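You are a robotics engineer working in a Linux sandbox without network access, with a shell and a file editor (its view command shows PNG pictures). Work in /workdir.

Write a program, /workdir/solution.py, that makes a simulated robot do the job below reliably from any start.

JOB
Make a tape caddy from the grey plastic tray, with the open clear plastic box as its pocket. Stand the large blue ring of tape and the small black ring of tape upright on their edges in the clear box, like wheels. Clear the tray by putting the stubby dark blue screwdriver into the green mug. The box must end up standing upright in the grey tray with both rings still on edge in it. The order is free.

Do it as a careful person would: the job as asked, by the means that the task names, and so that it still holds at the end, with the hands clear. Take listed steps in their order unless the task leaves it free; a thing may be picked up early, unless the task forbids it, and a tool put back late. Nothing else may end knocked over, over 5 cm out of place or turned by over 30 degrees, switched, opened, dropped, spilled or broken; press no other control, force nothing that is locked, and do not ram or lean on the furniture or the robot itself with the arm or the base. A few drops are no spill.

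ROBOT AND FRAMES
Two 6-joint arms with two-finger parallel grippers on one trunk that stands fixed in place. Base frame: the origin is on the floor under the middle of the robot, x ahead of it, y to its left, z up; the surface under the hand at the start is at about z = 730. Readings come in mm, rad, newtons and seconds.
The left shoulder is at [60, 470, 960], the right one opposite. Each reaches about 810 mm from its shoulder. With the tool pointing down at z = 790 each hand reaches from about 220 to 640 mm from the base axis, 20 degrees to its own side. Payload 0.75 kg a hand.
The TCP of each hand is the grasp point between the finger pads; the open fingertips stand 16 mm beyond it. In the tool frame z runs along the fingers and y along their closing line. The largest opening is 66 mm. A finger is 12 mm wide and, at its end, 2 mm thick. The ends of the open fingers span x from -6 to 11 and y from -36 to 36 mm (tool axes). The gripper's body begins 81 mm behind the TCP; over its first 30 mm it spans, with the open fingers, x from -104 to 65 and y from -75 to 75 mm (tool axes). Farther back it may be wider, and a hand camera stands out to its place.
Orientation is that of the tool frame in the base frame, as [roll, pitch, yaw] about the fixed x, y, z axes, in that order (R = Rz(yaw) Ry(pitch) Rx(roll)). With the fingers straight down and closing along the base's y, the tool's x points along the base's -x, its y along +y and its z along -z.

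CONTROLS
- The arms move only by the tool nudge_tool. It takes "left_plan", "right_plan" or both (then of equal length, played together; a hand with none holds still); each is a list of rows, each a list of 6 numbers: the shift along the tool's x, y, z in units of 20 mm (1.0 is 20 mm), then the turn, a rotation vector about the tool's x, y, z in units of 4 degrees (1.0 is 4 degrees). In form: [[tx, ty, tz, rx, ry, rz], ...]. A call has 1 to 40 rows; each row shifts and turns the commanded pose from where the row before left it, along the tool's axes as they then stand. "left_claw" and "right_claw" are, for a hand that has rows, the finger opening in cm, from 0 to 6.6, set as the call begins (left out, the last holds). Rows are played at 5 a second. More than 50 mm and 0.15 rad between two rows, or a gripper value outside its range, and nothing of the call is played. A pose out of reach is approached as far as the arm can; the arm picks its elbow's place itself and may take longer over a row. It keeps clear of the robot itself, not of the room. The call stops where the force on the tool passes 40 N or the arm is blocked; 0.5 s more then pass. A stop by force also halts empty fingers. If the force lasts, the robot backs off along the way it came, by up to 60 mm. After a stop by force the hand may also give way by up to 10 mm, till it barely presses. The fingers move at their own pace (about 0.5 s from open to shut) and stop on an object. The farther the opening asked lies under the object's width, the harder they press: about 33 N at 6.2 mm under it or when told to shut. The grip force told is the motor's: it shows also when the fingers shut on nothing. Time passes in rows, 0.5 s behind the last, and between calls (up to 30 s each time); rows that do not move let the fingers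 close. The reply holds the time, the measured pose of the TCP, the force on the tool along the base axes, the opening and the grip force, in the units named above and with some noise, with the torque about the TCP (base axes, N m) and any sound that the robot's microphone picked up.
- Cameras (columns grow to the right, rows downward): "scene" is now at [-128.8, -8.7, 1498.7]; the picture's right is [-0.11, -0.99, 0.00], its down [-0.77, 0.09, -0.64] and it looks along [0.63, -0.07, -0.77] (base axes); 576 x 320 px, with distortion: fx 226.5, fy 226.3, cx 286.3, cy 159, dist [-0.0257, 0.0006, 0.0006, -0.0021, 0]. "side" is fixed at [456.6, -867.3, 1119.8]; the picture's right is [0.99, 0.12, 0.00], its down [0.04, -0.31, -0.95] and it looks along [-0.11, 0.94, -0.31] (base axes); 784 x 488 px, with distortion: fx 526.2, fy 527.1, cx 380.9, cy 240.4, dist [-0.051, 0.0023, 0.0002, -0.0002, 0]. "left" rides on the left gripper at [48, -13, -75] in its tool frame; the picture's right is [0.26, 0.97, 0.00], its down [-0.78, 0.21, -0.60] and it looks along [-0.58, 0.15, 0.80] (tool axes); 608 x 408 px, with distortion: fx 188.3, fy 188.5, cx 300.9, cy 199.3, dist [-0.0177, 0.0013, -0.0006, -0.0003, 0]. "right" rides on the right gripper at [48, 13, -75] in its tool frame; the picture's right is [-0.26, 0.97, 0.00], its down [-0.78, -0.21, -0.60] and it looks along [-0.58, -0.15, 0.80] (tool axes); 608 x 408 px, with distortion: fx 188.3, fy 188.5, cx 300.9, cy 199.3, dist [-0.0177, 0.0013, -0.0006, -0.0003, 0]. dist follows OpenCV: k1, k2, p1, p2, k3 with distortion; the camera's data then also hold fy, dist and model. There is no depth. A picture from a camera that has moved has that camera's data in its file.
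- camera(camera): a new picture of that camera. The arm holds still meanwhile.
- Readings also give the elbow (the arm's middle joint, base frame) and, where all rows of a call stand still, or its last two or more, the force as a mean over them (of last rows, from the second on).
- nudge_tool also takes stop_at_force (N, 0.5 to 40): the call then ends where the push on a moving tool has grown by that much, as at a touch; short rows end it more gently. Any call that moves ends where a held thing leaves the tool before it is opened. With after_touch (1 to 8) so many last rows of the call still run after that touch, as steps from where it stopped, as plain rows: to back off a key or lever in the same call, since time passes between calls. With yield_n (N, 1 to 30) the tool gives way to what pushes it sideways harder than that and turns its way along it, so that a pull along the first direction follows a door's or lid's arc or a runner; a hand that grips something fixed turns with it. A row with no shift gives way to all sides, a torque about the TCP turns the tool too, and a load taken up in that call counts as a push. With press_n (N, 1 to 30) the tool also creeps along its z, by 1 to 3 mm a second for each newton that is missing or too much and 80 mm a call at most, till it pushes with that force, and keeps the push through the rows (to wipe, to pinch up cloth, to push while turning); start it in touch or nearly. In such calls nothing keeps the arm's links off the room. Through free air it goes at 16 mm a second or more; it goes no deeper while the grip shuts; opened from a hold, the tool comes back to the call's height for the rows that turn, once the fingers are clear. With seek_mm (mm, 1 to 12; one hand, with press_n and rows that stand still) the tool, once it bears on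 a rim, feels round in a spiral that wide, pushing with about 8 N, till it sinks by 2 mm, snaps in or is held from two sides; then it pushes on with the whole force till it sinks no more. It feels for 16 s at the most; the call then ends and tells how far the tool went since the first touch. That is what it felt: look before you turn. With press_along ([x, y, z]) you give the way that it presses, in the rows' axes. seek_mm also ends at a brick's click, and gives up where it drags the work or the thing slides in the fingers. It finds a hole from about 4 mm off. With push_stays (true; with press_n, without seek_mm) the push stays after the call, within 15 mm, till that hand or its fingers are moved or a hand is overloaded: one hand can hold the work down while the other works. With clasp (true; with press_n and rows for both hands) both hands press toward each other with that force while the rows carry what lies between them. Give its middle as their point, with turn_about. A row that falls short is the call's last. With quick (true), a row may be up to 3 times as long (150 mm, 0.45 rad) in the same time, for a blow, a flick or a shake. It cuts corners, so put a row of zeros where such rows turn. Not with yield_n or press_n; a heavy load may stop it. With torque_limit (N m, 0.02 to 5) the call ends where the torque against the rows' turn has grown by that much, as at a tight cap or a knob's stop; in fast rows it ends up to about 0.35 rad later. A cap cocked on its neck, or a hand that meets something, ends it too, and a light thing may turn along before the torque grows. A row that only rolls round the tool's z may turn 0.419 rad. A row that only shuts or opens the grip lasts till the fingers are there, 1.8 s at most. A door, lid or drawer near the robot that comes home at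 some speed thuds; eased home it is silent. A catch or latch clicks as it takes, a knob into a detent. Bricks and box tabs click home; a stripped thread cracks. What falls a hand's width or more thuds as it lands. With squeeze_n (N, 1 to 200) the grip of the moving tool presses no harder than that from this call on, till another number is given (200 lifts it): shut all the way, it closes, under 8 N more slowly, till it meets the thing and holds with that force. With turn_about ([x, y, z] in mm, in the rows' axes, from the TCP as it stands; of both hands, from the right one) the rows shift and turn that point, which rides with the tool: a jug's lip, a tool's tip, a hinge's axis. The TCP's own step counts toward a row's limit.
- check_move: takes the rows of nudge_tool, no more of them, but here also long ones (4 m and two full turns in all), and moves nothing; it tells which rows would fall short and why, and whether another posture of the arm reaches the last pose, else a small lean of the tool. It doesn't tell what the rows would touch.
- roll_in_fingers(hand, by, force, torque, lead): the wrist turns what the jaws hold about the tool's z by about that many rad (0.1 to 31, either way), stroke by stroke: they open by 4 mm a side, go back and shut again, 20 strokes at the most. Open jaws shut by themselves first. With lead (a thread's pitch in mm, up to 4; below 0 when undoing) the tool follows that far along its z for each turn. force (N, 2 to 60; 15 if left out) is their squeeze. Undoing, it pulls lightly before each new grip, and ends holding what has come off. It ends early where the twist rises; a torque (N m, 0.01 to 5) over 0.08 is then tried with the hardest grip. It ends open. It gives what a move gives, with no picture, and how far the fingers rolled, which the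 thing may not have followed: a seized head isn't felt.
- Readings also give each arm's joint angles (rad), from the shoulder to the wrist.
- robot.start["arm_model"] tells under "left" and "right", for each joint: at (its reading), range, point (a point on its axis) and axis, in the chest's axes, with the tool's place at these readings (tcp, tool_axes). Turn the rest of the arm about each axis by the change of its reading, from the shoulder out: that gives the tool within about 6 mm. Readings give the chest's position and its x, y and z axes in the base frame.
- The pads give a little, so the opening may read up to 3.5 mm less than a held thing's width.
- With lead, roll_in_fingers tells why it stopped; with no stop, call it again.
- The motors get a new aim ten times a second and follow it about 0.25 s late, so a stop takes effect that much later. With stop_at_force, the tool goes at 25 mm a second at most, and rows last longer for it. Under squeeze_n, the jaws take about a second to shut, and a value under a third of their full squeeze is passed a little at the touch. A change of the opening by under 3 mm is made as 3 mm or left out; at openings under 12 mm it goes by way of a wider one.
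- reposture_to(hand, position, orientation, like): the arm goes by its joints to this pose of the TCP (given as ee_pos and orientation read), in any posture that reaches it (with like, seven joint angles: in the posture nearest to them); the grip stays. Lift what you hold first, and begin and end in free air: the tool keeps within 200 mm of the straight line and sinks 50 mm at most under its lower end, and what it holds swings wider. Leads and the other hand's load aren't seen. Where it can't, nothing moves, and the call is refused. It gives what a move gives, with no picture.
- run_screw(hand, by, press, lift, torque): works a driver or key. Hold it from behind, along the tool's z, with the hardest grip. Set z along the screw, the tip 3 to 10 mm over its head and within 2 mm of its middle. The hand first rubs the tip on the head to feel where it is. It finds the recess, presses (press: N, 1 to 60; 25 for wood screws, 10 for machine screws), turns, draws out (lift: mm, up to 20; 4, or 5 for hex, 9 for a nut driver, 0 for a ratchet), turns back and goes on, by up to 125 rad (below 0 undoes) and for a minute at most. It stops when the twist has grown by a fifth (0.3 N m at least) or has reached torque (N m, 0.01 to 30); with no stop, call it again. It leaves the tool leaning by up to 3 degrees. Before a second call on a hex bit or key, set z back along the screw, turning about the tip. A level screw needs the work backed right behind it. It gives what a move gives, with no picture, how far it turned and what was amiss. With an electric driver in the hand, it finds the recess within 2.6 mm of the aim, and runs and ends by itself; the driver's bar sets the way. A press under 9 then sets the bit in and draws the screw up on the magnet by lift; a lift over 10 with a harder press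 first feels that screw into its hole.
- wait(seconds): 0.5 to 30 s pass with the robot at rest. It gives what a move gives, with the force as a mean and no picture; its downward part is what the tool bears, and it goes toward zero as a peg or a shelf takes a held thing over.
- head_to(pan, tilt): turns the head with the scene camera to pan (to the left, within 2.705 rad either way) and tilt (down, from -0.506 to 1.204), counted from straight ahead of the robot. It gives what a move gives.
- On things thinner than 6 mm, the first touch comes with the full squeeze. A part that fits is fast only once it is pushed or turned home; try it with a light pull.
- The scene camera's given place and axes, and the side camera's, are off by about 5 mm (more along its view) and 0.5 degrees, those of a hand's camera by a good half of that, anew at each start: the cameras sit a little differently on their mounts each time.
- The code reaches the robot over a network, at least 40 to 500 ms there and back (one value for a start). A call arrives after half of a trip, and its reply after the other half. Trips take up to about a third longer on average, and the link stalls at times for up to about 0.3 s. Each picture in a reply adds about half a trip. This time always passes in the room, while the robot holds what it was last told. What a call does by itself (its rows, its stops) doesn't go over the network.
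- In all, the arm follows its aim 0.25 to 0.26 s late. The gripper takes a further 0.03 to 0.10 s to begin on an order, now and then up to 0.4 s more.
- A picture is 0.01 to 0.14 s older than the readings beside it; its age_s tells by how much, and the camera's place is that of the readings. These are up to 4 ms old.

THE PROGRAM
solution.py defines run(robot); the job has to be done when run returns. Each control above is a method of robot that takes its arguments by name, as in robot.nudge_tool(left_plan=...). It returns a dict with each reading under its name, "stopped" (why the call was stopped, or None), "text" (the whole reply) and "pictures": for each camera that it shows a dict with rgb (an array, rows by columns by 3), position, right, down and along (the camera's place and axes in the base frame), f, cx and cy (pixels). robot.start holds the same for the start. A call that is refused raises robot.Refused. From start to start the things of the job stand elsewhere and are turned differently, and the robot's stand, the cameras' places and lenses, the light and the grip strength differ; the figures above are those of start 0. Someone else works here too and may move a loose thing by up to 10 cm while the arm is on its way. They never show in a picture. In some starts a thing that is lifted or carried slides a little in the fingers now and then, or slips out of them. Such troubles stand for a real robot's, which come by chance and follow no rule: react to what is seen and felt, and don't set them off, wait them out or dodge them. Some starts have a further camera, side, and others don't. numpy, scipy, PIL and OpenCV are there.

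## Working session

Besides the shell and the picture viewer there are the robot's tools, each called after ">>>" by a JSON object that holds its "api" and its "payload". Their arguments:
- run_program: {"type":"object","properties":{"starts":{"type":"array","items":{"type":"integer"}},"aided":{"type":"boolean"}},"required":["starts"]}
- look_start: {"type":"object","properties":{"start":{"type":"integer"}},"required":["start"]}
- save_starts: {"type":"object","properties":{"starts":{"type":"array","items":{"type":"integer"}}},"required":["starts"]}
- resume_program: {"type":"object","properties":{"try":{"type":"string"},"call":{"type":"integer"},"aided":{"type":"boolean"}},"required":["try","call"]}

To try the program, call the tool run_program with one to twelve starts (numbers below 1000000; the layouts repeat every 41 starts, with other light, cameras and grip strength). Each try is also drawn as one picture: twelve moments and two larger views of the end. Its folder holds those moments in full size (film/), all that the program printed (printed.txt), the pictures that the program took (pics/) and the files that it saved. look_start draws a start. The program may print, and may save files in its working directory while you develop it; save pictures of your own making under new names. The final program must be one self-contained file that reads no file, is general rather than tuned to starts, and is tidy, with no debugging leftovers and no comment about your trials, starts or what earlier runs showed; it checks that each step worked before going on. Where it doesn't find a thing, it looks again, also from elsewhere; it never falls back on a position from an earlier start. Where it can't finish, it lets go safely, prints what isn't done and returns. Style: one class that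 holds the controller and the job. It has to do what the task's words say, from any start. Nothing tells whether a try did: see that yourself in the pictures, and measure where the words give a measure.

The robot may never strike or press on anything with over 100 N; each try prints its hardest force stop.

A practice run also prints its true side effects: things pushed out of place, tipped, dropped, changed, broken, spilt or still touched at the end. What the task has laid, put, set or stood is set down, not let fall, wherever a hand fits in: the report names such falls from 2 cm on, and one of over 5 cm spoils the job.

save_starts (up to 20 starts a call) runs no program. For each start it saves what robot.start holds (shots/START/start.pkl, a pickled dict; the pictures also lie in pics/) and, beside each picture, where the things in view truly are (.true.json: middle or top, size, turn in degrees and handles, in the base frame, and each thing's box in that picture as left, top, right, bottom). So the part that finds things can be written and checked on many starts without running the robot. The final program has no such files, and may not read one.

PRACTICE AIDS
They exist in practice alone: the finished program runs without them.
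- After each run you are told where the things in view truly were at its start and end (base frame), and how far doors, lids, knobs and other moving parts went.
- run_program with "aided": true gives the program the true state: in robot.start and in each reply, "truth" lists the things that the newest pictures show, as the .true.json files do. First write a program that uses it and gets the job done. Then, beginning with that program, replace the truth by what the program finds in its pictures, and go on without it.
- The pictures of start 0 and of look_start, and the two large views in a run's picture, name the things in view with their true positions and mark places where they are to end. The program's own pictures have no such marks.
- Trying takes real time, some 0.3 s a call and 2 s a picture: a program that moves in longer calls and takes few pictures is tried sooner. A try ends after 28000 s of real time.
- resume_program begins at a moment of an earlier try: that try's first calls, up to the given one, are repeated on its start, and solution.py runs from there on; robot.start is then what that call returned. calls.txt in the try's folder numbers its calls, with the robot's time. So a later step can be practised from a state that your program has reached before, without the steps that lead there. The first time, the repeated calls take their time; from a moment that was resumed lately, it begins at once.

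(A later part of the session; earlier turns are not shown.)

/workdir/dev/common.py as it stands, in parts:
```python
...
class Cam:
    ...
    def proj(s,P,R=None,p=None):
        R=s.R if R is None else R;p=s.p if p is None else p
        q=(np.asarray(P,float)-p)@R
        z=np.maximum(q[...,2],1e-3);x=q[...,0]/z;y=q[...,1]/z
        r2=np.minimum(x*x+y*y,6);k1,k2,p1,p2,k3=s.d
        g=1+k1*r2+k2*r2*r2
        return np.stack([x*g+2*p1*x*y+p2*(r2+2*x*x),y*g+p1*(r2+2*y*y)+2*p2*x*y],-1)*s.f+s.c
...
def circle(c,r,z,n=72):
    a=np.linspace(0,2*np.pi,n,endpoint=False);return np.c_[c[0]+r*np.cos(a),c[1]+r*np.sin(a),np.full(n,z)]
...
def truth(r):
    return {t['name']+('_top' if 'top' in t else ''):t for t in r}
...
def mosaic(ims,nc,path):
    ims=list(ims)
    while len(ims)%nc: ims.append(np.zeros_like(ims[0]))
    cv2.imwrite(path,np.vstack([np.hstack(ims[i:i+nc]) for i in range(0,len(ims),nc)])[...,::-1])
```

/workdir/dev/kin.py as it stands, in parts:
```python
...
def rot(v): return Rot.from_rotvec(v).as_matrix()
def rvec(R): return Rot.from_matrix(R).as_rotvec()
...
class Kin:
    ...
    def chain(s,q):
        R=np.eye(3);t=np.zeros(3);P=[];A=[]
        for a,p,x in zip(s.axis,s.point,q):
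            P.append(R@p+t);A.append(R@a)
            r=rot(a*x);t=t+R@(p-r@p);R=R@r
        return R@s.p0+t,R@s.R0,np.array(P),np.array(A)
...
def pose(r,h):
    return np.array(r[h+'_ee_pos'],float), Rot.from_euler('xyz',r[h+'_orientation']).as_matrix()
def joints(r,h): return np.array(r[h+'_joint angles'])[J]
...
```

```bash
cd /workdir/dev; cat > fit1.py <<'E'
from common import *
from kin import *
from scipy.ndimage import map_coordinates
def feats(rgb):
    im=cv2.GaussianBlur(rgb.astype(np.float32),(0,0),0.7)
    lum=im.mean(2);sel=(lum>np.percentile(lum,70))&(im.max(2)<250)
    w=np.median(im[sel],0) if sel.sum()>500 else np.full(3,250.)
    n=im/w;l=n.mean(2)
    return {'blue':(n[...,2]-n[...,0]),'dark':-l,'green':n[...,1]-(n[...,0]+n[...,2])/2,'red':n[...,0]-n[...,1]}
def outline(loop,nrm,z0,z1,c):
    # prism silhouettes: returns points and outward offsets
    side=np.einsum('ij,ij->i',nrm[:,:2],c[:2]-loop[:,:2])>0
    P=loop.copy();P[:,2]=np.where(side,z0,z1)
    return P,side
def ring(c0,cam,Ro,Rc,W,feat,n=48):
    a=np.linspace(0,2*np.pi,n,endpoint=False);N=np.c_[np.cos(a),np.sin(a),0*a];T=np.c_[-np.sin(a),np.cos(a),0*a]
    o=np.array([c0[0],c0[1],730.])
    P,side=outline(N*Ro,N,0,W,cam-o)
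    return [(P+o,T,feat,1,np.where(side,.5,1)),(N*Rc+o+[0,0,W],T,feat,-1,np.ones(n))]
def rloop(L,W,r,step=6):
    P=[];N=[]
    for k,(sx,sy) in enumerate([(1,1),(-1,1),(-1,-1),(1,-1)]):
        c=np.array([sx*(L/2-r),sy*(W/2-r),0])
        for a in (np.arange(3)+.5)/3*np.pi/2+k*np.pi/2:
            n=np.array([np.cos(a),np.sin(a),0]);P.append(c+r*n);N.append(n)
        a=(k+1)*np.pi/2;n=np.array([np.cos(a),np.sin(a),0]);t=np.array([-n[1],n[0],0]);ln=(L if k%2==0 else W)-2*r
        m=int(ln/step)
        for s in (np.arange(m)+.5)/m*ln: P.append(c+r*n+s*t);N.append(n)
    return np.array(P),np.array(N)
def tray(c0,cam):
    P,N=rloop(200,150,14);o=np.array([c0[0],c0[1],730.]);T=np.c_[-N[:,1],N[:,0],0*N[:,0]]
    P,side=outline(P,N,0,32,cam-o)
    return [((P+o)[~side],T[~side],'dark',1,np.ones((~side).sum()))]
def mug(t,cam):
    y=np.radians(t['yaw']);c0=np.array(t['centre'][:2])-19*np.array([np.cos(y),np.sin(y)])
    a=np.linspace(0,2*np.pi,48,endpoint=False);N=np.c_[np.cos(a),np.sin(a),0*a];T=np.c_[-np.sin(a),np.cos(a),0*a]
    o=np.array([c0[0],c0[1],730.]);P,side=outline(N*39,N,95,95,cam-o)
    return [((P+o)[side],T[side],'green',-1,np.ones(side.sum()))]
def table(tr):
    x0=tr[0]-XE;y0=tr[1]+YE
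    s=np.linspace(-700,-20,40);P1=np.c_[0*s+x0,y0+s,0*s+730];s=np.linspace(20,450,25);P2=np.c_[x0+s,0*s+y0,0*s+730]
    return [(P1,np.tile([0,-1.,0],(40,1)),'dark',-1,np.ones(40)*.7),(P2,np.tile([-1.,0,0],(25,1)),'dark',-1,np.ones(25)*.7)]
XE,YE=365,530
def profiles(C,F,mask,curves,R,p,L):
    out=[]
    for P,T,feat,sg,w in curves:
        if not len(P): continue
        uv=C.proj(P,R,p);t=C.proj(P+T,R,p)-uv;t/=np.linalg.norm(t,axis=1)[:,None]+1e-9
        n=np.c_[-t[:,1],t[:,0]]  # outward for ccw seen from above
        ok=(((P-p)@R)[:,2]>20)&(uv[:,0]>3)&(uv[:,0]<604)&(uv[:,1]>3)&(uv[:,1]<404)
        ok[ok]=~mask[uv[ok,1].astype(int),uv[ok,0].astype(int)]
        if ok.any(): out.append((P[ok],uv[ok],n[ok],feat,sg,w[ok]))
    return out
def samp(I,uv): 
    return cv2.remap(I,uv[...,0].astype(np.float32),uv[...,1].astype(np.float32),cv2.INTER_LINEAR,borderMode=cv2.BORDER_REPLICATE)
SC={'blue':.06,'dark':.1,'green':.04}
def fit(C,F,mask,build,R,p,Ls=(22,16,10,6,4,3,3)):
    R0,p0=R,p
    for it,L in enumerate(Ls):
        rows=[];res=[];ws=[];pts=[]
        for P,uv,n,feat,sg,w in profiles(C,F,mask,build(p),R,p,L):
            s=np.arange(-L-1,L+1.01,.5);g=uv[:,None]+s[None,:,None]*n[:,None]
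            v=samp(F[feat],g);d=sg*(v[:,:-4]-v[:,4:])/2/SC[feat];s=s[2:-2]
            d=d*(samp(mask.astype(np.float32),g)[:,2:-2]<.01)
            k=np.argmax(d*(1-.4*(s/L)**2),1);k=np.clip(k,1,len(s)-2);i=np.arange(len(k))
            a,b,c=d[i,k-1],d[i,k],d[i,k+1];off=s[k]+.5*np.clip((a-c)/(2*np.minimum(a-2*b+c,-1e-6)),-1,1)
            Jm=[]
            for j in range(6):
                e=np.zeros(6);e[j]=1e-4 if j<3 else 1e-2
                Jm.append(np.einsum('ij,ij->i',C.proj(P,rot(e[:3])@R,p+e[3:])-uv,n)/e[j])
            rows.append(np.array(Jm).T);res.append(off);ws.append(w*np.clip(b-.25,0,1));pts.append(uv+off[:,None]*n)
        if not rows: return R,p,None,None,None
        A=np.vstack(rows);r=np.concatenate(res);w=np.concatenate(ws)
        Pm=np.diag([1/.06**2]*3+[1/12**2]*3)*(1 if L<7 else 8);x0=np.r_[rvec(R@R0.T),p-p0];x=np.zeros(6)
        for k in range(8):
            sig=max(.5,L/2*.7**k);ww=w/(1+((r-A@x)/sig)**2)**2
            H=A.T@(A*ww[:,None])+Pm;x=np.linalg.solve(H,A.T@(ww*r)-Pm@x0)
        R=rot(x[:3])@R;p=p+x[3:]
    return R,p,H-Pm,np.vstack(pts)[ww>.2],(ww>.2).mean()
def fingermask(L,h):
    ims=np.array([r['pictures'][h]['rgb'].mean(2) for r in L if h in r['pictures']])
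    m=(np.percentile(ims,85,axis=0)<105).astype(np.uint8);m[:110]=0
    return cv2.dilate(m,np.ones((7,7)))>0
if __name__=='__main__':
    import sys
    s=int(sys.argv[1]);L=pickle.load(open(f'../runs/004_start{s}/log.pkl','rb'));T={}
    for r in L: T.update(truth(r.get('truth',[])))
    def build(p): return ring(T['masking tape']['centre'],p,56,41,25,'blue')+ring(T['insulating tape']['centre'],p,31,19,19,'dark',32)+tray(T['ball tray_top']['top'],p)+mug(T['mug'],p)+(table(T['ball tray_top']['top']) if TAB else [])
    out=[];ims=[];TAB=len(sys.argv)>2
    for h in('right','left'):
        mask=fingermask(L,h)
        for i,r in enumerate(L):
            if h not in r['pictures']: continue
            C=Cam(r['pictures'][h]);F=feats(C.rgb)
            R,p,H,pts,fr=fit(C,F,mask,build,C.R,C.p)
            if H is None: continue
            im=C.rgb.copy()
            for P,uv,n,*_ in profiles(C,F,mask,build(p)+table(T['ball tray_top']['top']),R,p,1):
                for u in uv: cv2.circle(im,tuple(np.round(u*16).astype(int)),16,(255,0,255),-1,cv2.LINE_AA,4)
            ims.append(im)
            sd=np.sqrt(np.diag(np.linalg.inv(H+np.eye(6)*1e-6)))
            Rt=pose(r,h)[1]
            if TAB<2: print(h[0],i,np.round(np.degrees(Rt.T@rvec(R@C.R.T)),1),np.round(Rt.T@(p-C.p),1),np.round(np.degrees(sd[:3].max()),2),np.round(sd[3:].max(),1),round(fr,2))
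            out.append(dict(h=h,i=i,q=joints(r,h),tp=pose(r,h),C=(C.p,C.R),true=(p,R),H=H,fr=fr,qcmd=L[i-1].get('qcmd'),qprev=L[i-1].get('qprev')))
    pickle.dump(out,open(f'cal{s}.pkl','wb'));mosaic(ims[1:7],3,'m.png')
E
python3 fit1.py 1 | head -24
```

```text
r 0 [-0.4 -1.2  1.8] [-0.8 -4.9 -0.7] 0.9 10.5 0.6Traceback (most recent call last):
  File "/workdir/dev/fit1.py", line 102, in <module>
    Rt=pose(r,h)[1]
       ~~~~^^^^^
  File "/workdir/dev/kin.py", line 43, in pose
    return np.array(r[h+'_ee_pos'],float), Rot.from_euler('xyz',r[h+'_orientation']).as_matrix()
                    ~^^^^^^^^^^^^^
KeyError: 'right_ee_pos'
```

View /workdir/dev/m.png

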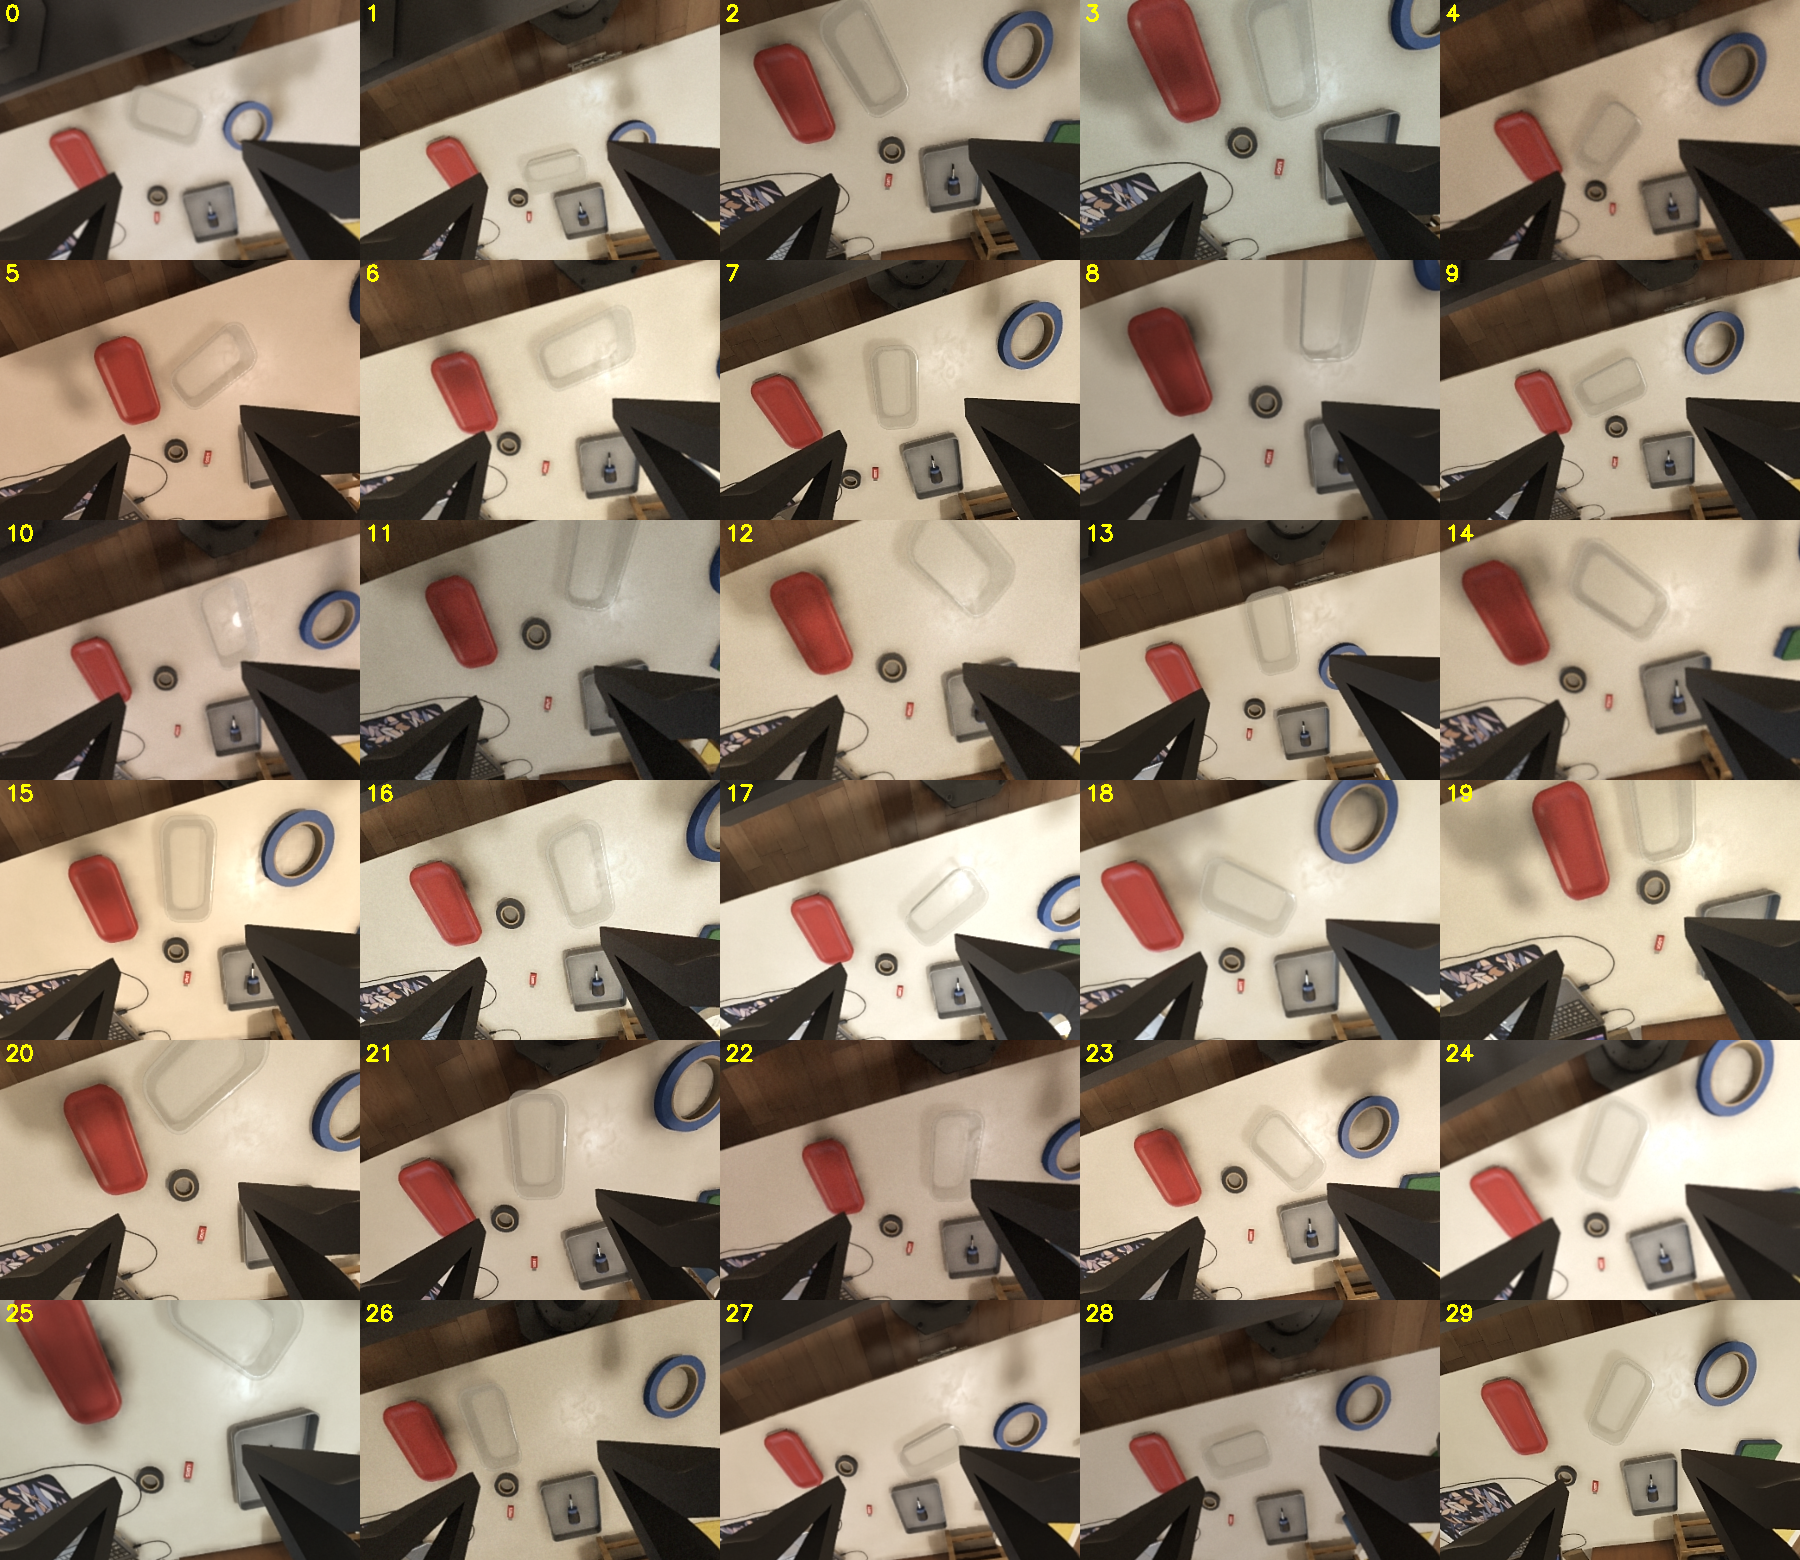

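```bash
cd /workdir/dev; python3 - <<'E'
import pickle
L=pickle.load(open('../runs/004_start1/log.pkl','rb'))
print([ (list(r.keys())) for r in L if 'right_ee_pos' not in r][0])
E
sed -i "s/    for r in L: T.update(truth(r.get('truth',\[\])))/    for i,r in enumerate(L):\n        T.update(truth(r.get('truth',[])))\n        if 'right_ee_pos' not in r: L[i]={**L[i-1],**r}/" fit1.py; python3 fit1.py 1 | head -22
```

```text
['stopped', 'text', 'taken', 'truth', 'pictures']
r 0 [-0.4 -1.2  1.8] [-0.8 -4.9 -0.7] 0.9 10.5 0.6
r 6 [0.5 1.4 1.7] [-7.2 -5.  -1.7] 0.33 1.6 0.54
r 8 [-0.  -0.3  0.9] [-2.9 -3.8  1.4] 0.97 4.4 0.53
r 10 [-0.4 -0.9  2. ] [ 1.2 -1.9  3.7] 0.66 2.2 0.88
r 12 [ 0.3 -1.2  0.8] [ 1.8 -3.2  2.4] 0.34 2.4 0.54
r 14 [-0.6  0.2  1.6] [-5.7 -3.2  0.9] 0.26 1.4 0.43
r 16 [ 0.9 -1.3  1.5] [-0.7  3.1  2.4] 0.37 2.4 0.5
r 18 [0.7 1.  2. ] [-5.8  2.3 -1.1] 0.2 1.6 0.58
r 20 [-1.1 -0.1  2. ] [ 0.1 -7.8 -1.6] 50.02 544.8 1.0
r 22 [0.7 1.3 2.7] [-8.4  4.9  0.3] 0.21 1.3 0.72
r 24 [0.8 0.7 1.6] [-3.5  2.9  1.1] 0.67 4.3 0.72
r 26 [1.5 0.8 2.2] [-5.7  3.1 -4.3] 0.29 1.3 0.59
r 28 [-0.4 -1.1  1.9] [ 2.   1.5 -2.2] 0.43 2.2 0.84
r 30 [1.4 2.6 2.2] [-9.2  0.6 -8. ] 0.37 1.6 0.44
r 32 [-0.4 -0.7  2.8] [ 0.4 -3.6  0.9] 0.77 2.9 0.74
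r 34 [-0.3  1.2  2.3] [-6.3  0.7 -2.7] 0.63 4.6 0.69
r 36 [0.4 0.1 0.4] [ 0.2 -4.6 -2.5] 2.33 7.8 0.62
r 38 [1.  0.6 1.6] [-10.1   0.7   3.6] 0.66 2.9 0.5
r 40 [-0.6 -0.6  1.5] [-5.2 -5.1  4.1] 0.64 3.3 0.54
r 42 [ 0.4 -1.1  1.7] [ 0.4 -2.9  2.3] 0.58 3.0 0.57
r 44 [ 1.3 -0.7  2.8] [-4.   4.9  2. ] 0.21 1.6 0.58
r 46 [ 0.1 -1.2  0.9] [ 5.1 -2.7 -0.2] 0.29 2.2 0.54
```

View /workdir/dev/m.png

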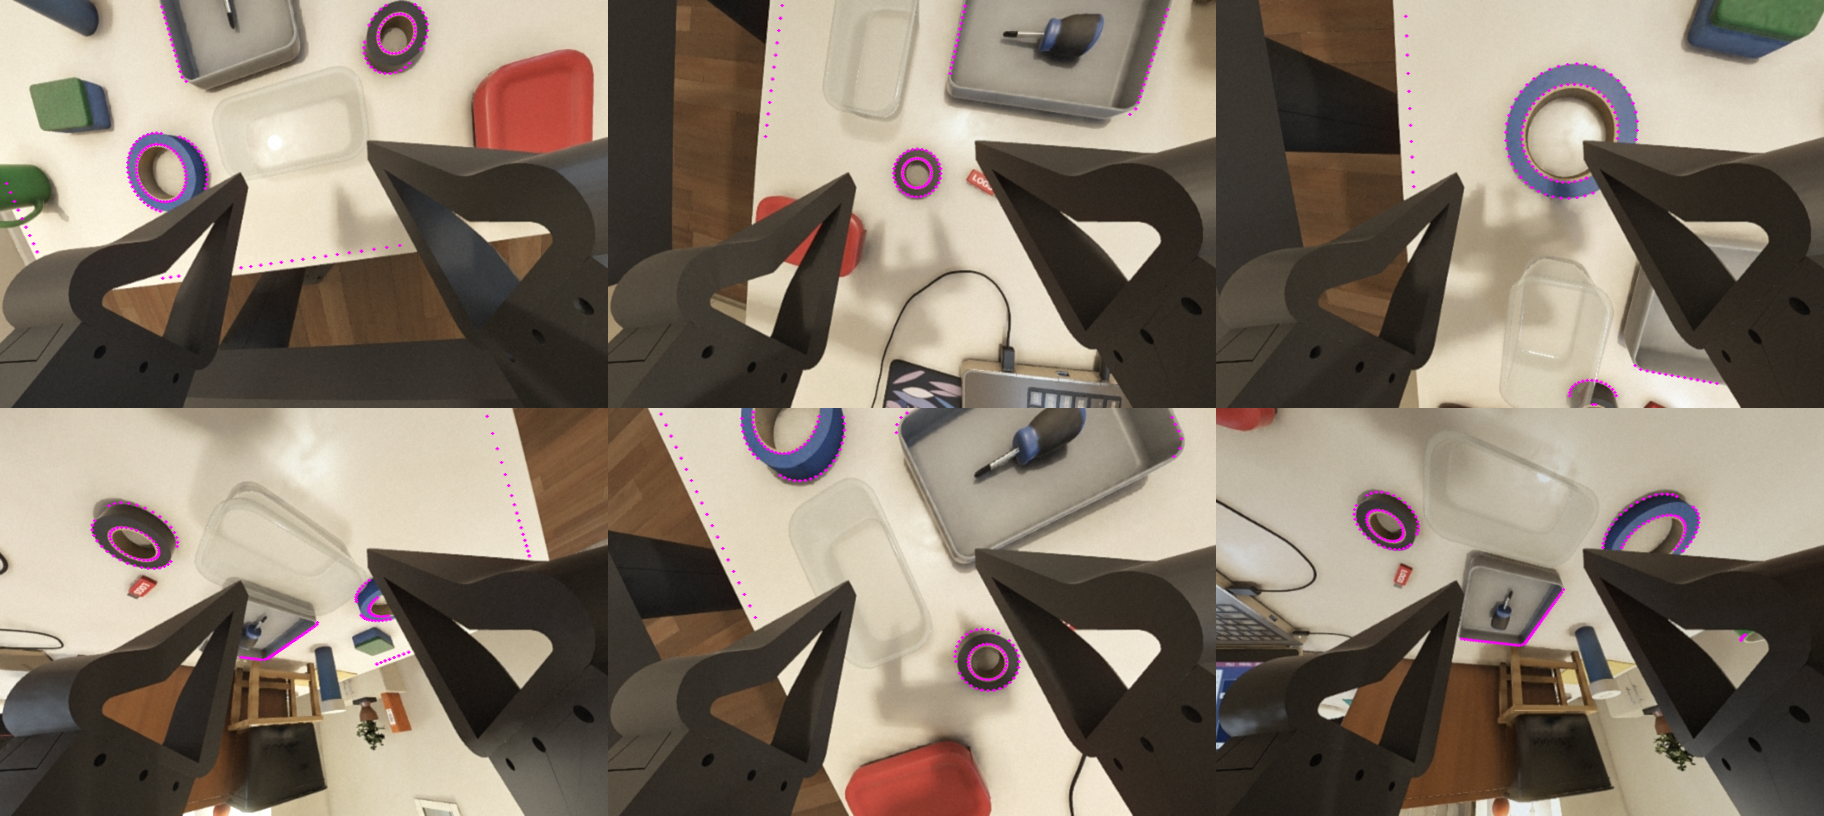

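```bash
cd /workdir/dev; sed -i 's/XE,YE=365,530/XE,YE=380,550/' fit1.py; cat > t2.py <<'E'
from fit1 import *
import fit1,collections
acc=collections.defaultdict(list)
for s in (0,1,3,8):
    L=pickle.load(open(f'../runs/004_start{s}/log.pkl','rb'));T={}
    for r in L: T.update(truth(r.get('truth',[])))
    cal=pickle.load(open(f'cal{s}.pkl','rb'));mk={h:fingermask(L,h) for h in('left','right')}
    for c in cal:
        if np.sqrt(np.diag(np.linalg.inv(c['H']+np.eye(6)*1e-6)))[3:].max()>2.5: continue
        C=Cam(L[c['i']]['pictures'][c['h']]);F=feats(C.rgb);p,R=c['true']
        cv=ring(T['masking tape']['centre'],p,56,41,25,'blue')+ring(T['insulating tape']['centre'],p,31,19,19,'dark',32)+tray(T['ball tray_top']['top'],p)+mug(T['mug'],p)+table(T['ball tray_top']['top'])
        for nm,cu in zip(['blueO','blueC','blkO','blkC','tray','mug','tx','ty'],cv):
            for P,uv,n,feat,sg,w in profiles(C,F,mk[c['h']],[cu],R,p,1):
                ss=np.arange(-6,6.01,.25);v=samp(F[feat],uv[:,None]+ss[None,:,None]*n[:,None]);d=sg*(v[:,:-8]-v[:,8:])/2/SC[feat];ss=ss[4:-4]
                k=d.argmax(1);ok=d.max(1)>.7
                hi=P[:,2]>735
                for tag,m in(('top',hi),('bot',~hi)):
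                    if (ok&m).sum()>5: acc[nm,tag].append((np.median(ss[k][ok&m]),np.median(np.linalg.norm(P-p,axis=1))/188))
for k,v in acc.items():
    v=np.array(v);print(k,len(v),'px %.2f sd %.2f  mm %.2f'%(np.median(v[:,0]),v[:,0].std(),np.median(v[:,0]*v[:,1])))
E
for s in 0 1 3 8; do python3 fit1.py $s 1 >/dev/null; done; python3 t2.py
```

```text
('blkO', 'top') 98 px 0.00 sd 0.40  mm 0.00
('blkO', 'bot') 97 px -0.50 sd 1.08  mm -1.16
('blkC', 'top') 101 px 1.25 sd 1.91  mm 2.00
('tray', 'top') 131 px 0.00 sd 0.44  mm 0.00
('mug', 'top') 53 px -0.25 sd 0.55  mm -0.41
('tx', 'bot') 131 px 0.00 sd 0.33  mm 0.00
('ty', 'bot') 65 px 0.00 sd 0.44  mm 0.00
('blueO', 'top') 133 px -0.25 sd 0.24  mm -0.39
('blueO', 'bot') 123 px -1.25 sd 0.57  mm -2.49
('blueC', 'top') 135 px 0.25 sd 0.28  mm 0.38
```

```bash
cd /workdir/dev; sed -i "s/'blue':(n\[...,2\]-n\[...,0\])/'blue':(n[...,2]-n[...,0])\/(l+.35)*.8/; s/p,31,19,19,'dark'/p,31,20.5,19,'dark'/" fit1.py t2.py; for s in 0 1 3 8; do python3 fit1.py $s 1 >/dev/null; done; python3 t2.py; cat > t3.py <<'E'
from fit1 import *
np.set_printoptions(linewidth=200,suppress=True,precision=2)
def grav(K,q):
    p,R,P,A=K.chain(q)
    ms=[(0.79,(P[1]+P[2]*2)/3,1),(0.32,(P[2]+P[3])/2,2),(0.41,(P[3]+P[4])/2,3),(0.11,P[4]+R[:,2]*40,4),(0.6,p+R@[-25,0,-100],5)]
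    t=np.zeros(6)
    for m,c,j in ms:
        for k in range(j+1): t[k]+=A[k]@np.cross(c-P[k],[0,0,-9.81*m])/1000
    return t
def design(K,c,mode):
    q=c['q'];p,R,P,A=K.chain(q);cp=c['C'][0]
    Jq=np.array([np.r_[a,np.cross(a,cp-x)] for a,x in zip(A,P)]).T*np.pi/180
    t=grav(K,q);cols=[Jq];pri=[2.]*6
    cols.append(np.block([[R*np.pi/180,0*R],[0*R,R]]));pri+=[.4]*3+[3]*3
    if 'g' in mode: cols.append((Jq*t)[:,1:]);pri+=[.5,.5,3,3,3]
    if 'b' in mode:
        sg=np.sign(c['qcmd']-c['qprev']) if c['qcmd'] is not None else np.zeros(6)
        cols.append(Jq*sg);pri+=[1]*6
    if 's' in mode: cols.append((Jq*np.tanh(t/.03))[:,3:]);pri+=[1]*3
    if 'l' in mode: cols.append(Jq*(q-[.6,.5,1.3,0,1.2,0]));pri+=[1]*6
    if 't' in mode: cols.append(np.block([[R*np.pi/180,0*R],[np.cross(R.T,cp-p).T*np.pi/180,R]])[:,:3]);pri+=[3]*3
    if 'w' in mode: cols.append(np.block([[np.eye(3)*np.pi/180,0*R],[np.cross(np.eye(3),cp-P[0]).T*np.pi/180,np.eye(3)]]));pri+=[1]*3+[5]*3
    return np.hstack(cols),np.array(pri)
if __name__=='__main__':
  for mode in ['','g','t','tg','gb','gs','gl','gw','tgw','tgwbsl']:
    tot=[];par=[]
    for s in (0,1,3,8):
        st=pickle.load(open(f'../shots/{s}/start.pkl','rb'));cal=pickle.load(open(f'cal{s}.pkl','rb'))
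        for h in('right','left'):
            K=Kin(st,h);D=[]
            for c in cal:
                if c['h']!=h: continue
                cov=np.linalg.inv(c['H']+np.eye(6)*1e-6)
                if np.sqrt(np.diag(cov))[3:].max()>2.5: continue
                e=np.r_[rvec(c['true'][1]@c['C'][1].T),c['true'][0]-c['C'][0]]
                W=np.linalg.inv(cov+np.diag([.003**2]*3+[.7**2]*3));A,pri=design(K,c,mode);D.append((A,e,W))
            def solve(D):
                w=np.ones(len(D))
                for it in range(5):
                    x=np.linalg.solve(sum(k*A.T@W@A for (A,e,W),k in zip(D,w))+np.diag(1/pri**2),sum(k*A.T@W@e for (A,e,W),k in zip(D,w)))
                    w=np.array([1/(1+(e-A@x)@W@(e-A@x)/20) for A,e,W in D])
                return x
            par.append(solve(D))
            if h=='right':
              for i,(A,e,W) in enumerate(D):
                r=e-A@solve(D[:i]+D[i+1:]);tot.append([np.degrees(np.linalg.norm(r[:3])),np.linalg.norm(r[3:]),np.degrees(np.linalg.norm(e[:3])),np.linalg.norm(e[3:])])
    print(mode,len(tot),'LOO median',np.median(tot,0),'p85',np.percentile(tot,85,axis=0))
    if mode in('tg',): print(np.array(par))
E
python3 t3.py
```

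```text
('blkO', 'top') 100 px 0.00 sd 0.31  mm 0.00
('blkO', 'bot') 98 px -0.50 sd 0.83  mm -0.93
('blkC', 'top') 104 px 0.25 sd 1.43  mm 0.34
('tray', 'top') 132 px 0.00 sd 0.39  mm 0.00
('mug', 'top') 52 px -0.25 sd 0.58  mm -0.56
('tx', 'bot') 131 px 0.00 sd 0.34  mm 0.00
('ty', 'bot') 64 px 0.00 sd 0.44  mm 0.00
('blueO', 'top') 131 px -0.25 sd 0.41  mm -0.44
('blueO', 'bot') 124 px -1.62 sd 0.45  mm -3.01
('blueC', 'top') 135 px 0.50 sd 0.46  mm 0.73
 105 LOO median [0.36 2.39 2.79 5.41] p85 [ 0.64  5.21  4.34 10.22]
g 105 LOO median [0.38 2.31 2.79 5.41] p85 [ 0.79  5.08  4.34 10.22]
t 105 LOO median [0.36 2.39 2.79 5.41] p85 [ 0.65  5.22  4.34 10.22]
tg 105 LOO median [0.38 2.3  2.79 5.41] p85 [ 0.79  5.08  4.34 10.22]
[[-1.51 -0.92  0.57  3.83  0.1  -0.08 -0.01 -0.06 -0.03 -3.14 -0.11  1.55  0.02  0.02 -0.33 -0.25  0.12 -0.09  0.1  -0.17]
 [ 0.01  0.19  0.22 -0.12  0.08  0.92  0.05 -0.04 -0.01 -1.37 -1.57 -0.72 -0.02 -0.06 -1.27 -0.08  0.21  0.16  0.07 -2.07]
 [ 0.59 -0.58 -0.06 -0.76 -0.94  0.81  0.04 -0.02  0.05 -1.67 -1.6   1.37 -0.    0.25  0.4  -0.27  0.03  0.17 -0.2   1.81]
 [ 0.39  2.04 -0.66 -2.3   2.62  0.67 -0.03 -0.02 -0.04  3.51  0.01 -6.92 -0.1  -0.33 -0.64 -0.13  0.34 -0.11 -0.21 -1.51]
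 [-0.84 -1.42  1.41  2.48 -1.28 -0.54  0.03 -0.05 -0.   -1.21 -0.75 -1.31  0.06 -0.1   0.32 -0.17  0.01  0.17 -0.1  -1.22]
 [-0.45  0.91 -0.82  0.42  1.4   0.08 -0.06  0.01 -0.04 -0.58  2.55  0.7  -0.03 -0.06 -1.18 -0.29  0.13 -0.09  0.12 -0.19]
 [-0.62  1.16 -0.36  0.63  2.57 -0.67 -0.03 -0.02 -0.04 -2.6   0.81  2.93 -0.05 -0.35 -0.88  0.29 -0.14 -0.11 -0.03 -1.5 ]
 [-1.23 -0.44 -0.32  3.04  0.48 -1.81  0.01 -0.04  0.08 -1.57 -0.11 -0.65  0.02  0.22 -0.31 -0.24  0.45  0.08 -0.43  4.08]]
gb 105 LOO median [0.38 2.27 2.79 5.41] p85 [ 0.77  5.26  4.34 10.22]
gs 105 LOO median [0.38 2.27 2.79 5.41] p85 [ 0.8   5.07  4.34 10.22]
gl 105 LOO median [0.38 2.01 2.79 5.41] p85 [ 0.74  3.98  4.34 10.22]
gw 105 LOO median [0.25 1.66 2.79 5.41] p85 [ 0.71  3.51  4.34 10.22]
tgw 105 LOO median [0.25 1.66 2.79 5.41] p85 [ 0.71  3.51  4.34 10.22]
tgwbsl 105 LOO median [0.31 1.65 2.79 5.41] p85 [ 0.73  3.61  4.34 10.22]
```

```bash
cd /workdir/dev; cat > t4.py <<'E'
from fit1 import *
ims=[]
for s in (1,8):
    L=pickle.load(open(f'../runs/004_start{s}/log.pkl','rb'));T={}
    for r in L: T.update(truth(r.get('truth',[])))
    cal=pickle.load(open(f'cal{s}.pkl','rb'))
    for nm,Ro,Rc,W in(('masking tape',56,41,25),('insulating tape',31,20.5,19)):
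      n=0
      for c in cal:
        if np.sqrt(np.diag(np.linalg.inv(c['H']+np.eye(6)*1e-6)))[3:].max()>2.: continue
        C=Cam(L[c['i']]['pictures'][c['h']]);p,R=c['true'];o=np.array(T[nm]['centre'])
        d=p-o
        if np.linalg.norm(d)>300 or d[2]/np.linalg.norm(d)>.9: continue
        u=C.proj(o,R,p);r=int(Ro*1.5*188/np.linalg.norm(d))
        if not(r<u[0]<608-r and r<u[1]<170): continue
        x0,y0=int(u[0]-r),int(u[1]-r);S=400/(2*r)
        im=cv2.resize(C.rgb[y0:y0+2*r,x0:x0+2*r],(400,400),interpolation=cv2.INTER_CUBIC)
        for P,*_ in ring(o,p,Ro,Rc,W,'blue'):
            for v in (C.proj(P,R,p)-[x0,y0]+.5)*S-.5: cv2.circle(im,tuple(np.round(v).astype(int)),1,(255,0,255),-1)
        ims.append(im);n+=1
        if n==2: break
mosaic(ims,4,'m.png')
E
python3 t4.py
```

```text
(no output)
```

View /workdir/dev/m.png

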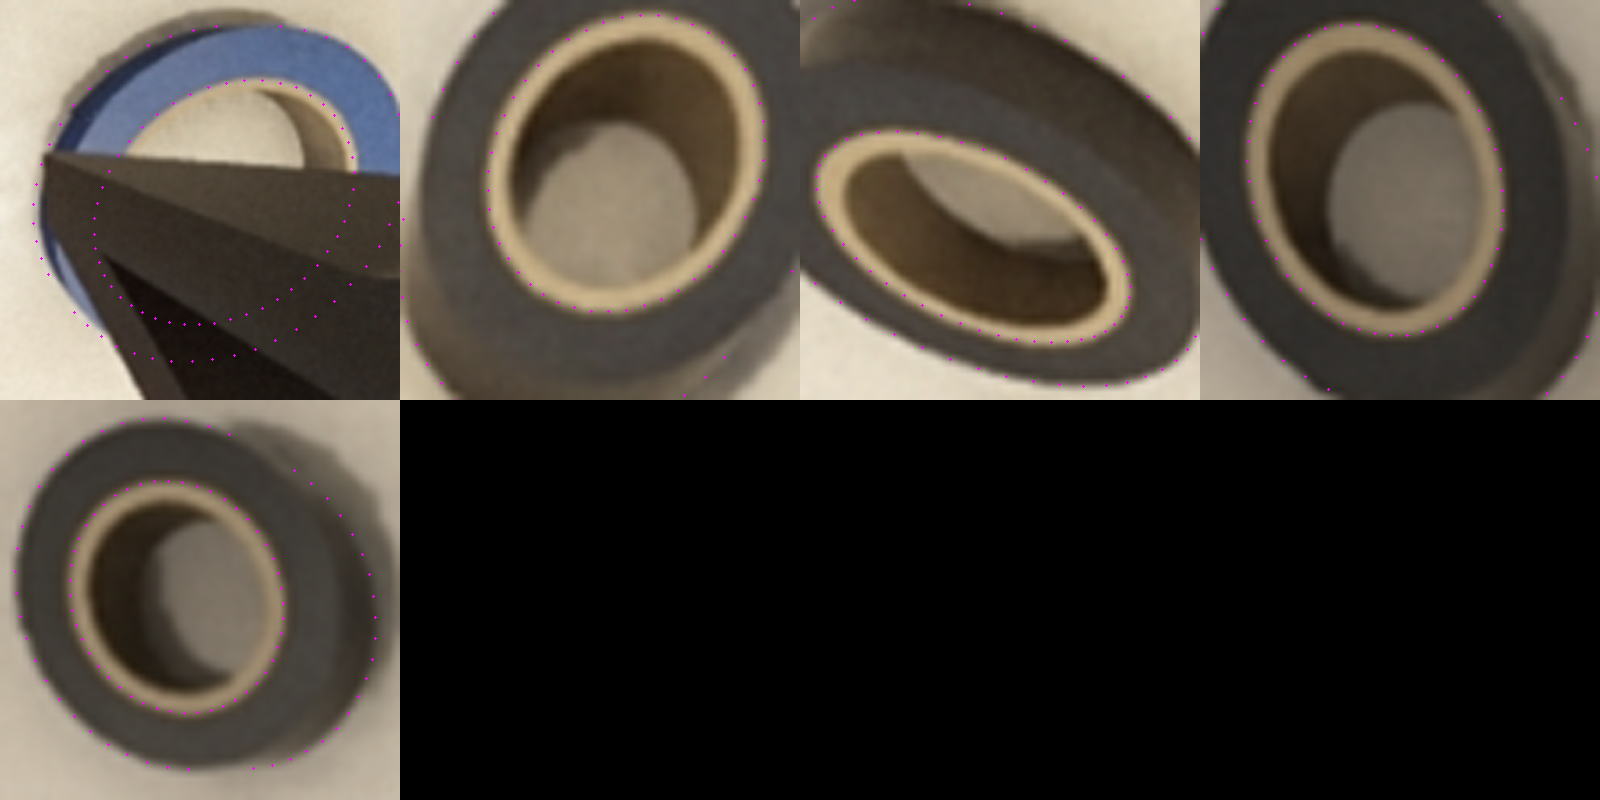

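```bash
cd /workdir/dev; sed -i 's/np.where(side,.5,1)/np.where(side,.02,1)/' fit1.py; cat > t5.py <<'E'
from t3 import *
for s in (0,1,3,8):
    st=pickle.load(open(f'../shots/{s}/start.pkl','rb'));cal=pickle.load(open(f'cal{s}.pkl','rb'))
    L=pickle.load(open(f'../runs/004_start{s}/log.pkl','rb'));T={}
    for r in L: T.update(truth(r.get('truth',[])))
    def build(p): return ring(T['masking tape']['centre'],p,56,41.3,25,'blue')+ring(T['insulating tape']['centre'],p,31,20.5,19,'dark',32)+tray(T['ball tray_top']['top'],p)+mug(T['mug'],p)+table(T['ball tray_top']['top'])
    for h in('right','left'):
        K=Kin(st,h);D=[];mask=fingermask(L,h);cs=[c for c in cal if c['h']==h]
        for c in cs:
            cov=np.linalg.inv(c['H']+np.eye(6)*1e-6);e=np.r_[rvec(c['true'][1]@c['C'][1].T),c['true'][0]-c['C'][0]]
            W=np.linalg.inv(cov+np.diag([.003**2]*3+[.7**2]*3));A,pri=design(K,c,'gw');D.append((A,e,W))
        w=np.ones(len(D))
        for it in range(8):
            x=np.linalg.solve(sum(k*A.T@W@A for (A,e,W),k in zip(D,w))+np.diag(1/pri**2),sum(k*A.T@W@e for (A,e,W),k in zip(D,w)))
            w=np.array([1/(1+(e-A@x)@W@(e-A@x)/20) for A,e,W in D])
        for c,(A,e,W) in zip(cs,D):
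            C=Cam(L[c['i']]['pictures'][h]);d=A@x
            R,p,H,pts,fr=fit(C,feats(C.rgb),mask,build,rot(d[:3])@C.R,C.p+d[3:],(4,3,3,2,2))
            if H is not None: c['true']=(p,R);c['H']=H
    pickle.dump(cal,open(f'cal{s}.pkl','wb'))
E
python3 t5.py; python3 - <<'E'
s=open('t3.py').read()
s=s.replace("    return np.hstack(cols)","""    if 'v' in mode: cols.append(np.vstack([np.zeros((3,3)),np.eye(3)]));pri+=[5]*3
    if 'r' in mode: cols.append(np.vstack([np.eye(3),np.cross(np.eye(3),cp-P[0]).T])[:,:2]*np.pi/180);pri+=[1]*2
    if 'k' in mode: cols.append(np.array([np.r_[0,0,0,(P[2]-P[1])/300],np.r_[0,0,0,(P[4]-P[2])/300],np.r_[0,0,0,A[1]]]).T);pri+=[3]*3
    return np.hstack(cols)""")
s=s.replace("['','g','t','tg','gb','gs','gl','gw','tgw','tgwbsl']","['','g','v','r','k','w','gw','gv','gvb','gvs','gvl','gvk']").replace("mode in('tg',)","mode in('w','gv')")
open('t3.py','w').write(s)
E
python3 t3.py
```

```text
 104 LOO median [0.34 2.17 2.84 4.9 ] p85 [ 0.6   4.24  4.64 10.63]
g 104 LOO median [0.35 2.05 2.84 4.9 ] p85 [ 0.59  4.09  4.64 10.63]
v 104 LOO median [0.27 1.52 2.84 4.9 ] p85 [ 0.54  2.59  4.64 10.63]
r 104 LOO median [0.32 2.15 2.84 4.9 ] p85 [ 0.56  4.22  4.64 10.63]
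k 104 LOO median [0.28 1.99 2.84 4.9 ] p85 [ 0.55  3.35  4.64 10.63]
w 104 LOO median [0.25 1.51 2.84 4.9 ] p85 [ 0.52  2.67  4.64 10.63]
[[-0.88  0.01  0.25  4.04  0.21  0.09 -0.13  0.08 -0.02 -3.46  0.27  0.66  0.23 -0.69 -0.22  1.27 -4.39 -2.16]
 [-0.15  0.48  0.31 -0.07  0.08  2.74  0.15  0.02 -0.08 -1.7  -1.45 -0.66 -0.54 -0.49  0.04  0.39 -1.99 -0.93]
 [ 0.29 -0.08 -0.04 -0.72 -0.65  2.36  0.24 -0.23  0.11 -1.25 -1.43  0.62 -0.07 -0.09  0.07 -3.22  0.51 -0.89]
 [ 0.5  -0.29  0.01 -2.15  2.23  2.33 -0.06 -0.32 -0.12  4.11  0.13 -3.89  0.3   0.1  -0.13  5.68 -1.89  0.37]
 [-0.58 -0.09  0.29  2.43 -1.16 -1.55  0.11 -0.09 -0.05 -1.26 -0.76 -2.43  0.22 -0.25 -0.14 -2.5  -2.38 -0.55]
 [-0.17 -0.27  0.45  0.44  1.11  0.48 -0.15 -0.05 -0.06 -0.72  2.84  2.41 -0.1  -0.07  0.04  5.27 -2.32 -0.14]
 [-0.28 -0.29  0.12  0.78  2.29 -1.87 -0.15 -0.07 -0.1  -2.59  0.91  2.42 -0.05 -0.12 -0.07  7.25  0.49 -2.31]
 [-0.92  0.29  0.28  3.25  0.49 -5.71  0.16 -0.41  0.23 -1.57  0.37 -0.41 -0.27 -0.63  0.23  0.78  1.2  -0.77]]
gw 104 LOO median [0.24 1.49 2.84 4.9 ] p85 [ 0.5   2.63  4.64 10.63]
gv 104 LOO median [0.25 1.47 2.84 4.9 ] p85 [ 0.53  2.57  4.64 10.63]
[[-1.14 -0.73  0.27  3.91  0.31  0.08 -0.13  0.08 -0.02 -3.34  0.21 -0.24 -0.   -0.01 -0.8  -0.47 -0.21  0.62 -4.14 -3.53]
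 [-0.2   0.03  0.26 -0.06  0.2   2.7   0.14  0.03 -0.08 -1.34 -1.49 -1.93 -0.01 -0.06 -1.33 -0.3   0.21 -0.66 -1.25 -2.13]
 [ 0.33  0.16 -0.24 -0.78 -0.7   2.34  0.25 -0.2   0.11 -1.31 -1.41  0.53 -0.03  0.05 -0.07 -0.25 -0.2  -3.68  0.6  -0.48]
 [ 0.58  0.8  -0.39 -2.23  2.17  2.31 -0.09 -0.29 -0.11  3.96  0.08 -3.8  -0.06  0.05  0.13 -0.34  0.05  4.7  -1.65  2.2 ]
 [-0.73 -0.69  0.92  2.46 -1.08 -1.58  0.11 -0.11 -0.05 -1.05 -0.78 -2.97  0.03 -0.19 -0.44 -0.16 -0.18 -2.47 -2.35 -1.67]
 [-0.2  -0.83  0.86  0.44  1.15  0.48 -0.14 -0.01 -0.06 -0.56  2.87  1.75  0.05 -0.11 -0.33 -0.18  0.    5.5  -2.54 -1.38]
 [-0.38 -0.61  0.3   0.72  2.32 -1.88 -0.15 -0.04 -0.1  -2.69  0.88  2.39  0.02 -0.04  0.03 -0.14 -0.16  7.3   0.9  -2.83]
 [-1.19 -0.78 -0.14  3.08  0.59 -5.72  0.14 -0.39  0.23 -1.39  0.34 -0.91  0.04  0.16 -0.4  -0.28  0.38  0.4   0.59 -1.99]]
gvb 104 LOO median [0.25 1.52 2.84 4.9 ] p85 [ 0.53  2.73  4.64 10.63]
gvs 104 LOO median [0.25 1.47 2.84 4.9 ] p85 [ 0.52  2.57  4.64 10.63]
gvl 104 LOO median [0.25 1.46 2.84 4.9 ] p85 [ 0.51  2.68  4.64 10.63]
gvk 104 LOO median [0.25 1.45 2.84 4.9 ] p85 [ 0.52  2.73  4.64 10.63]
```

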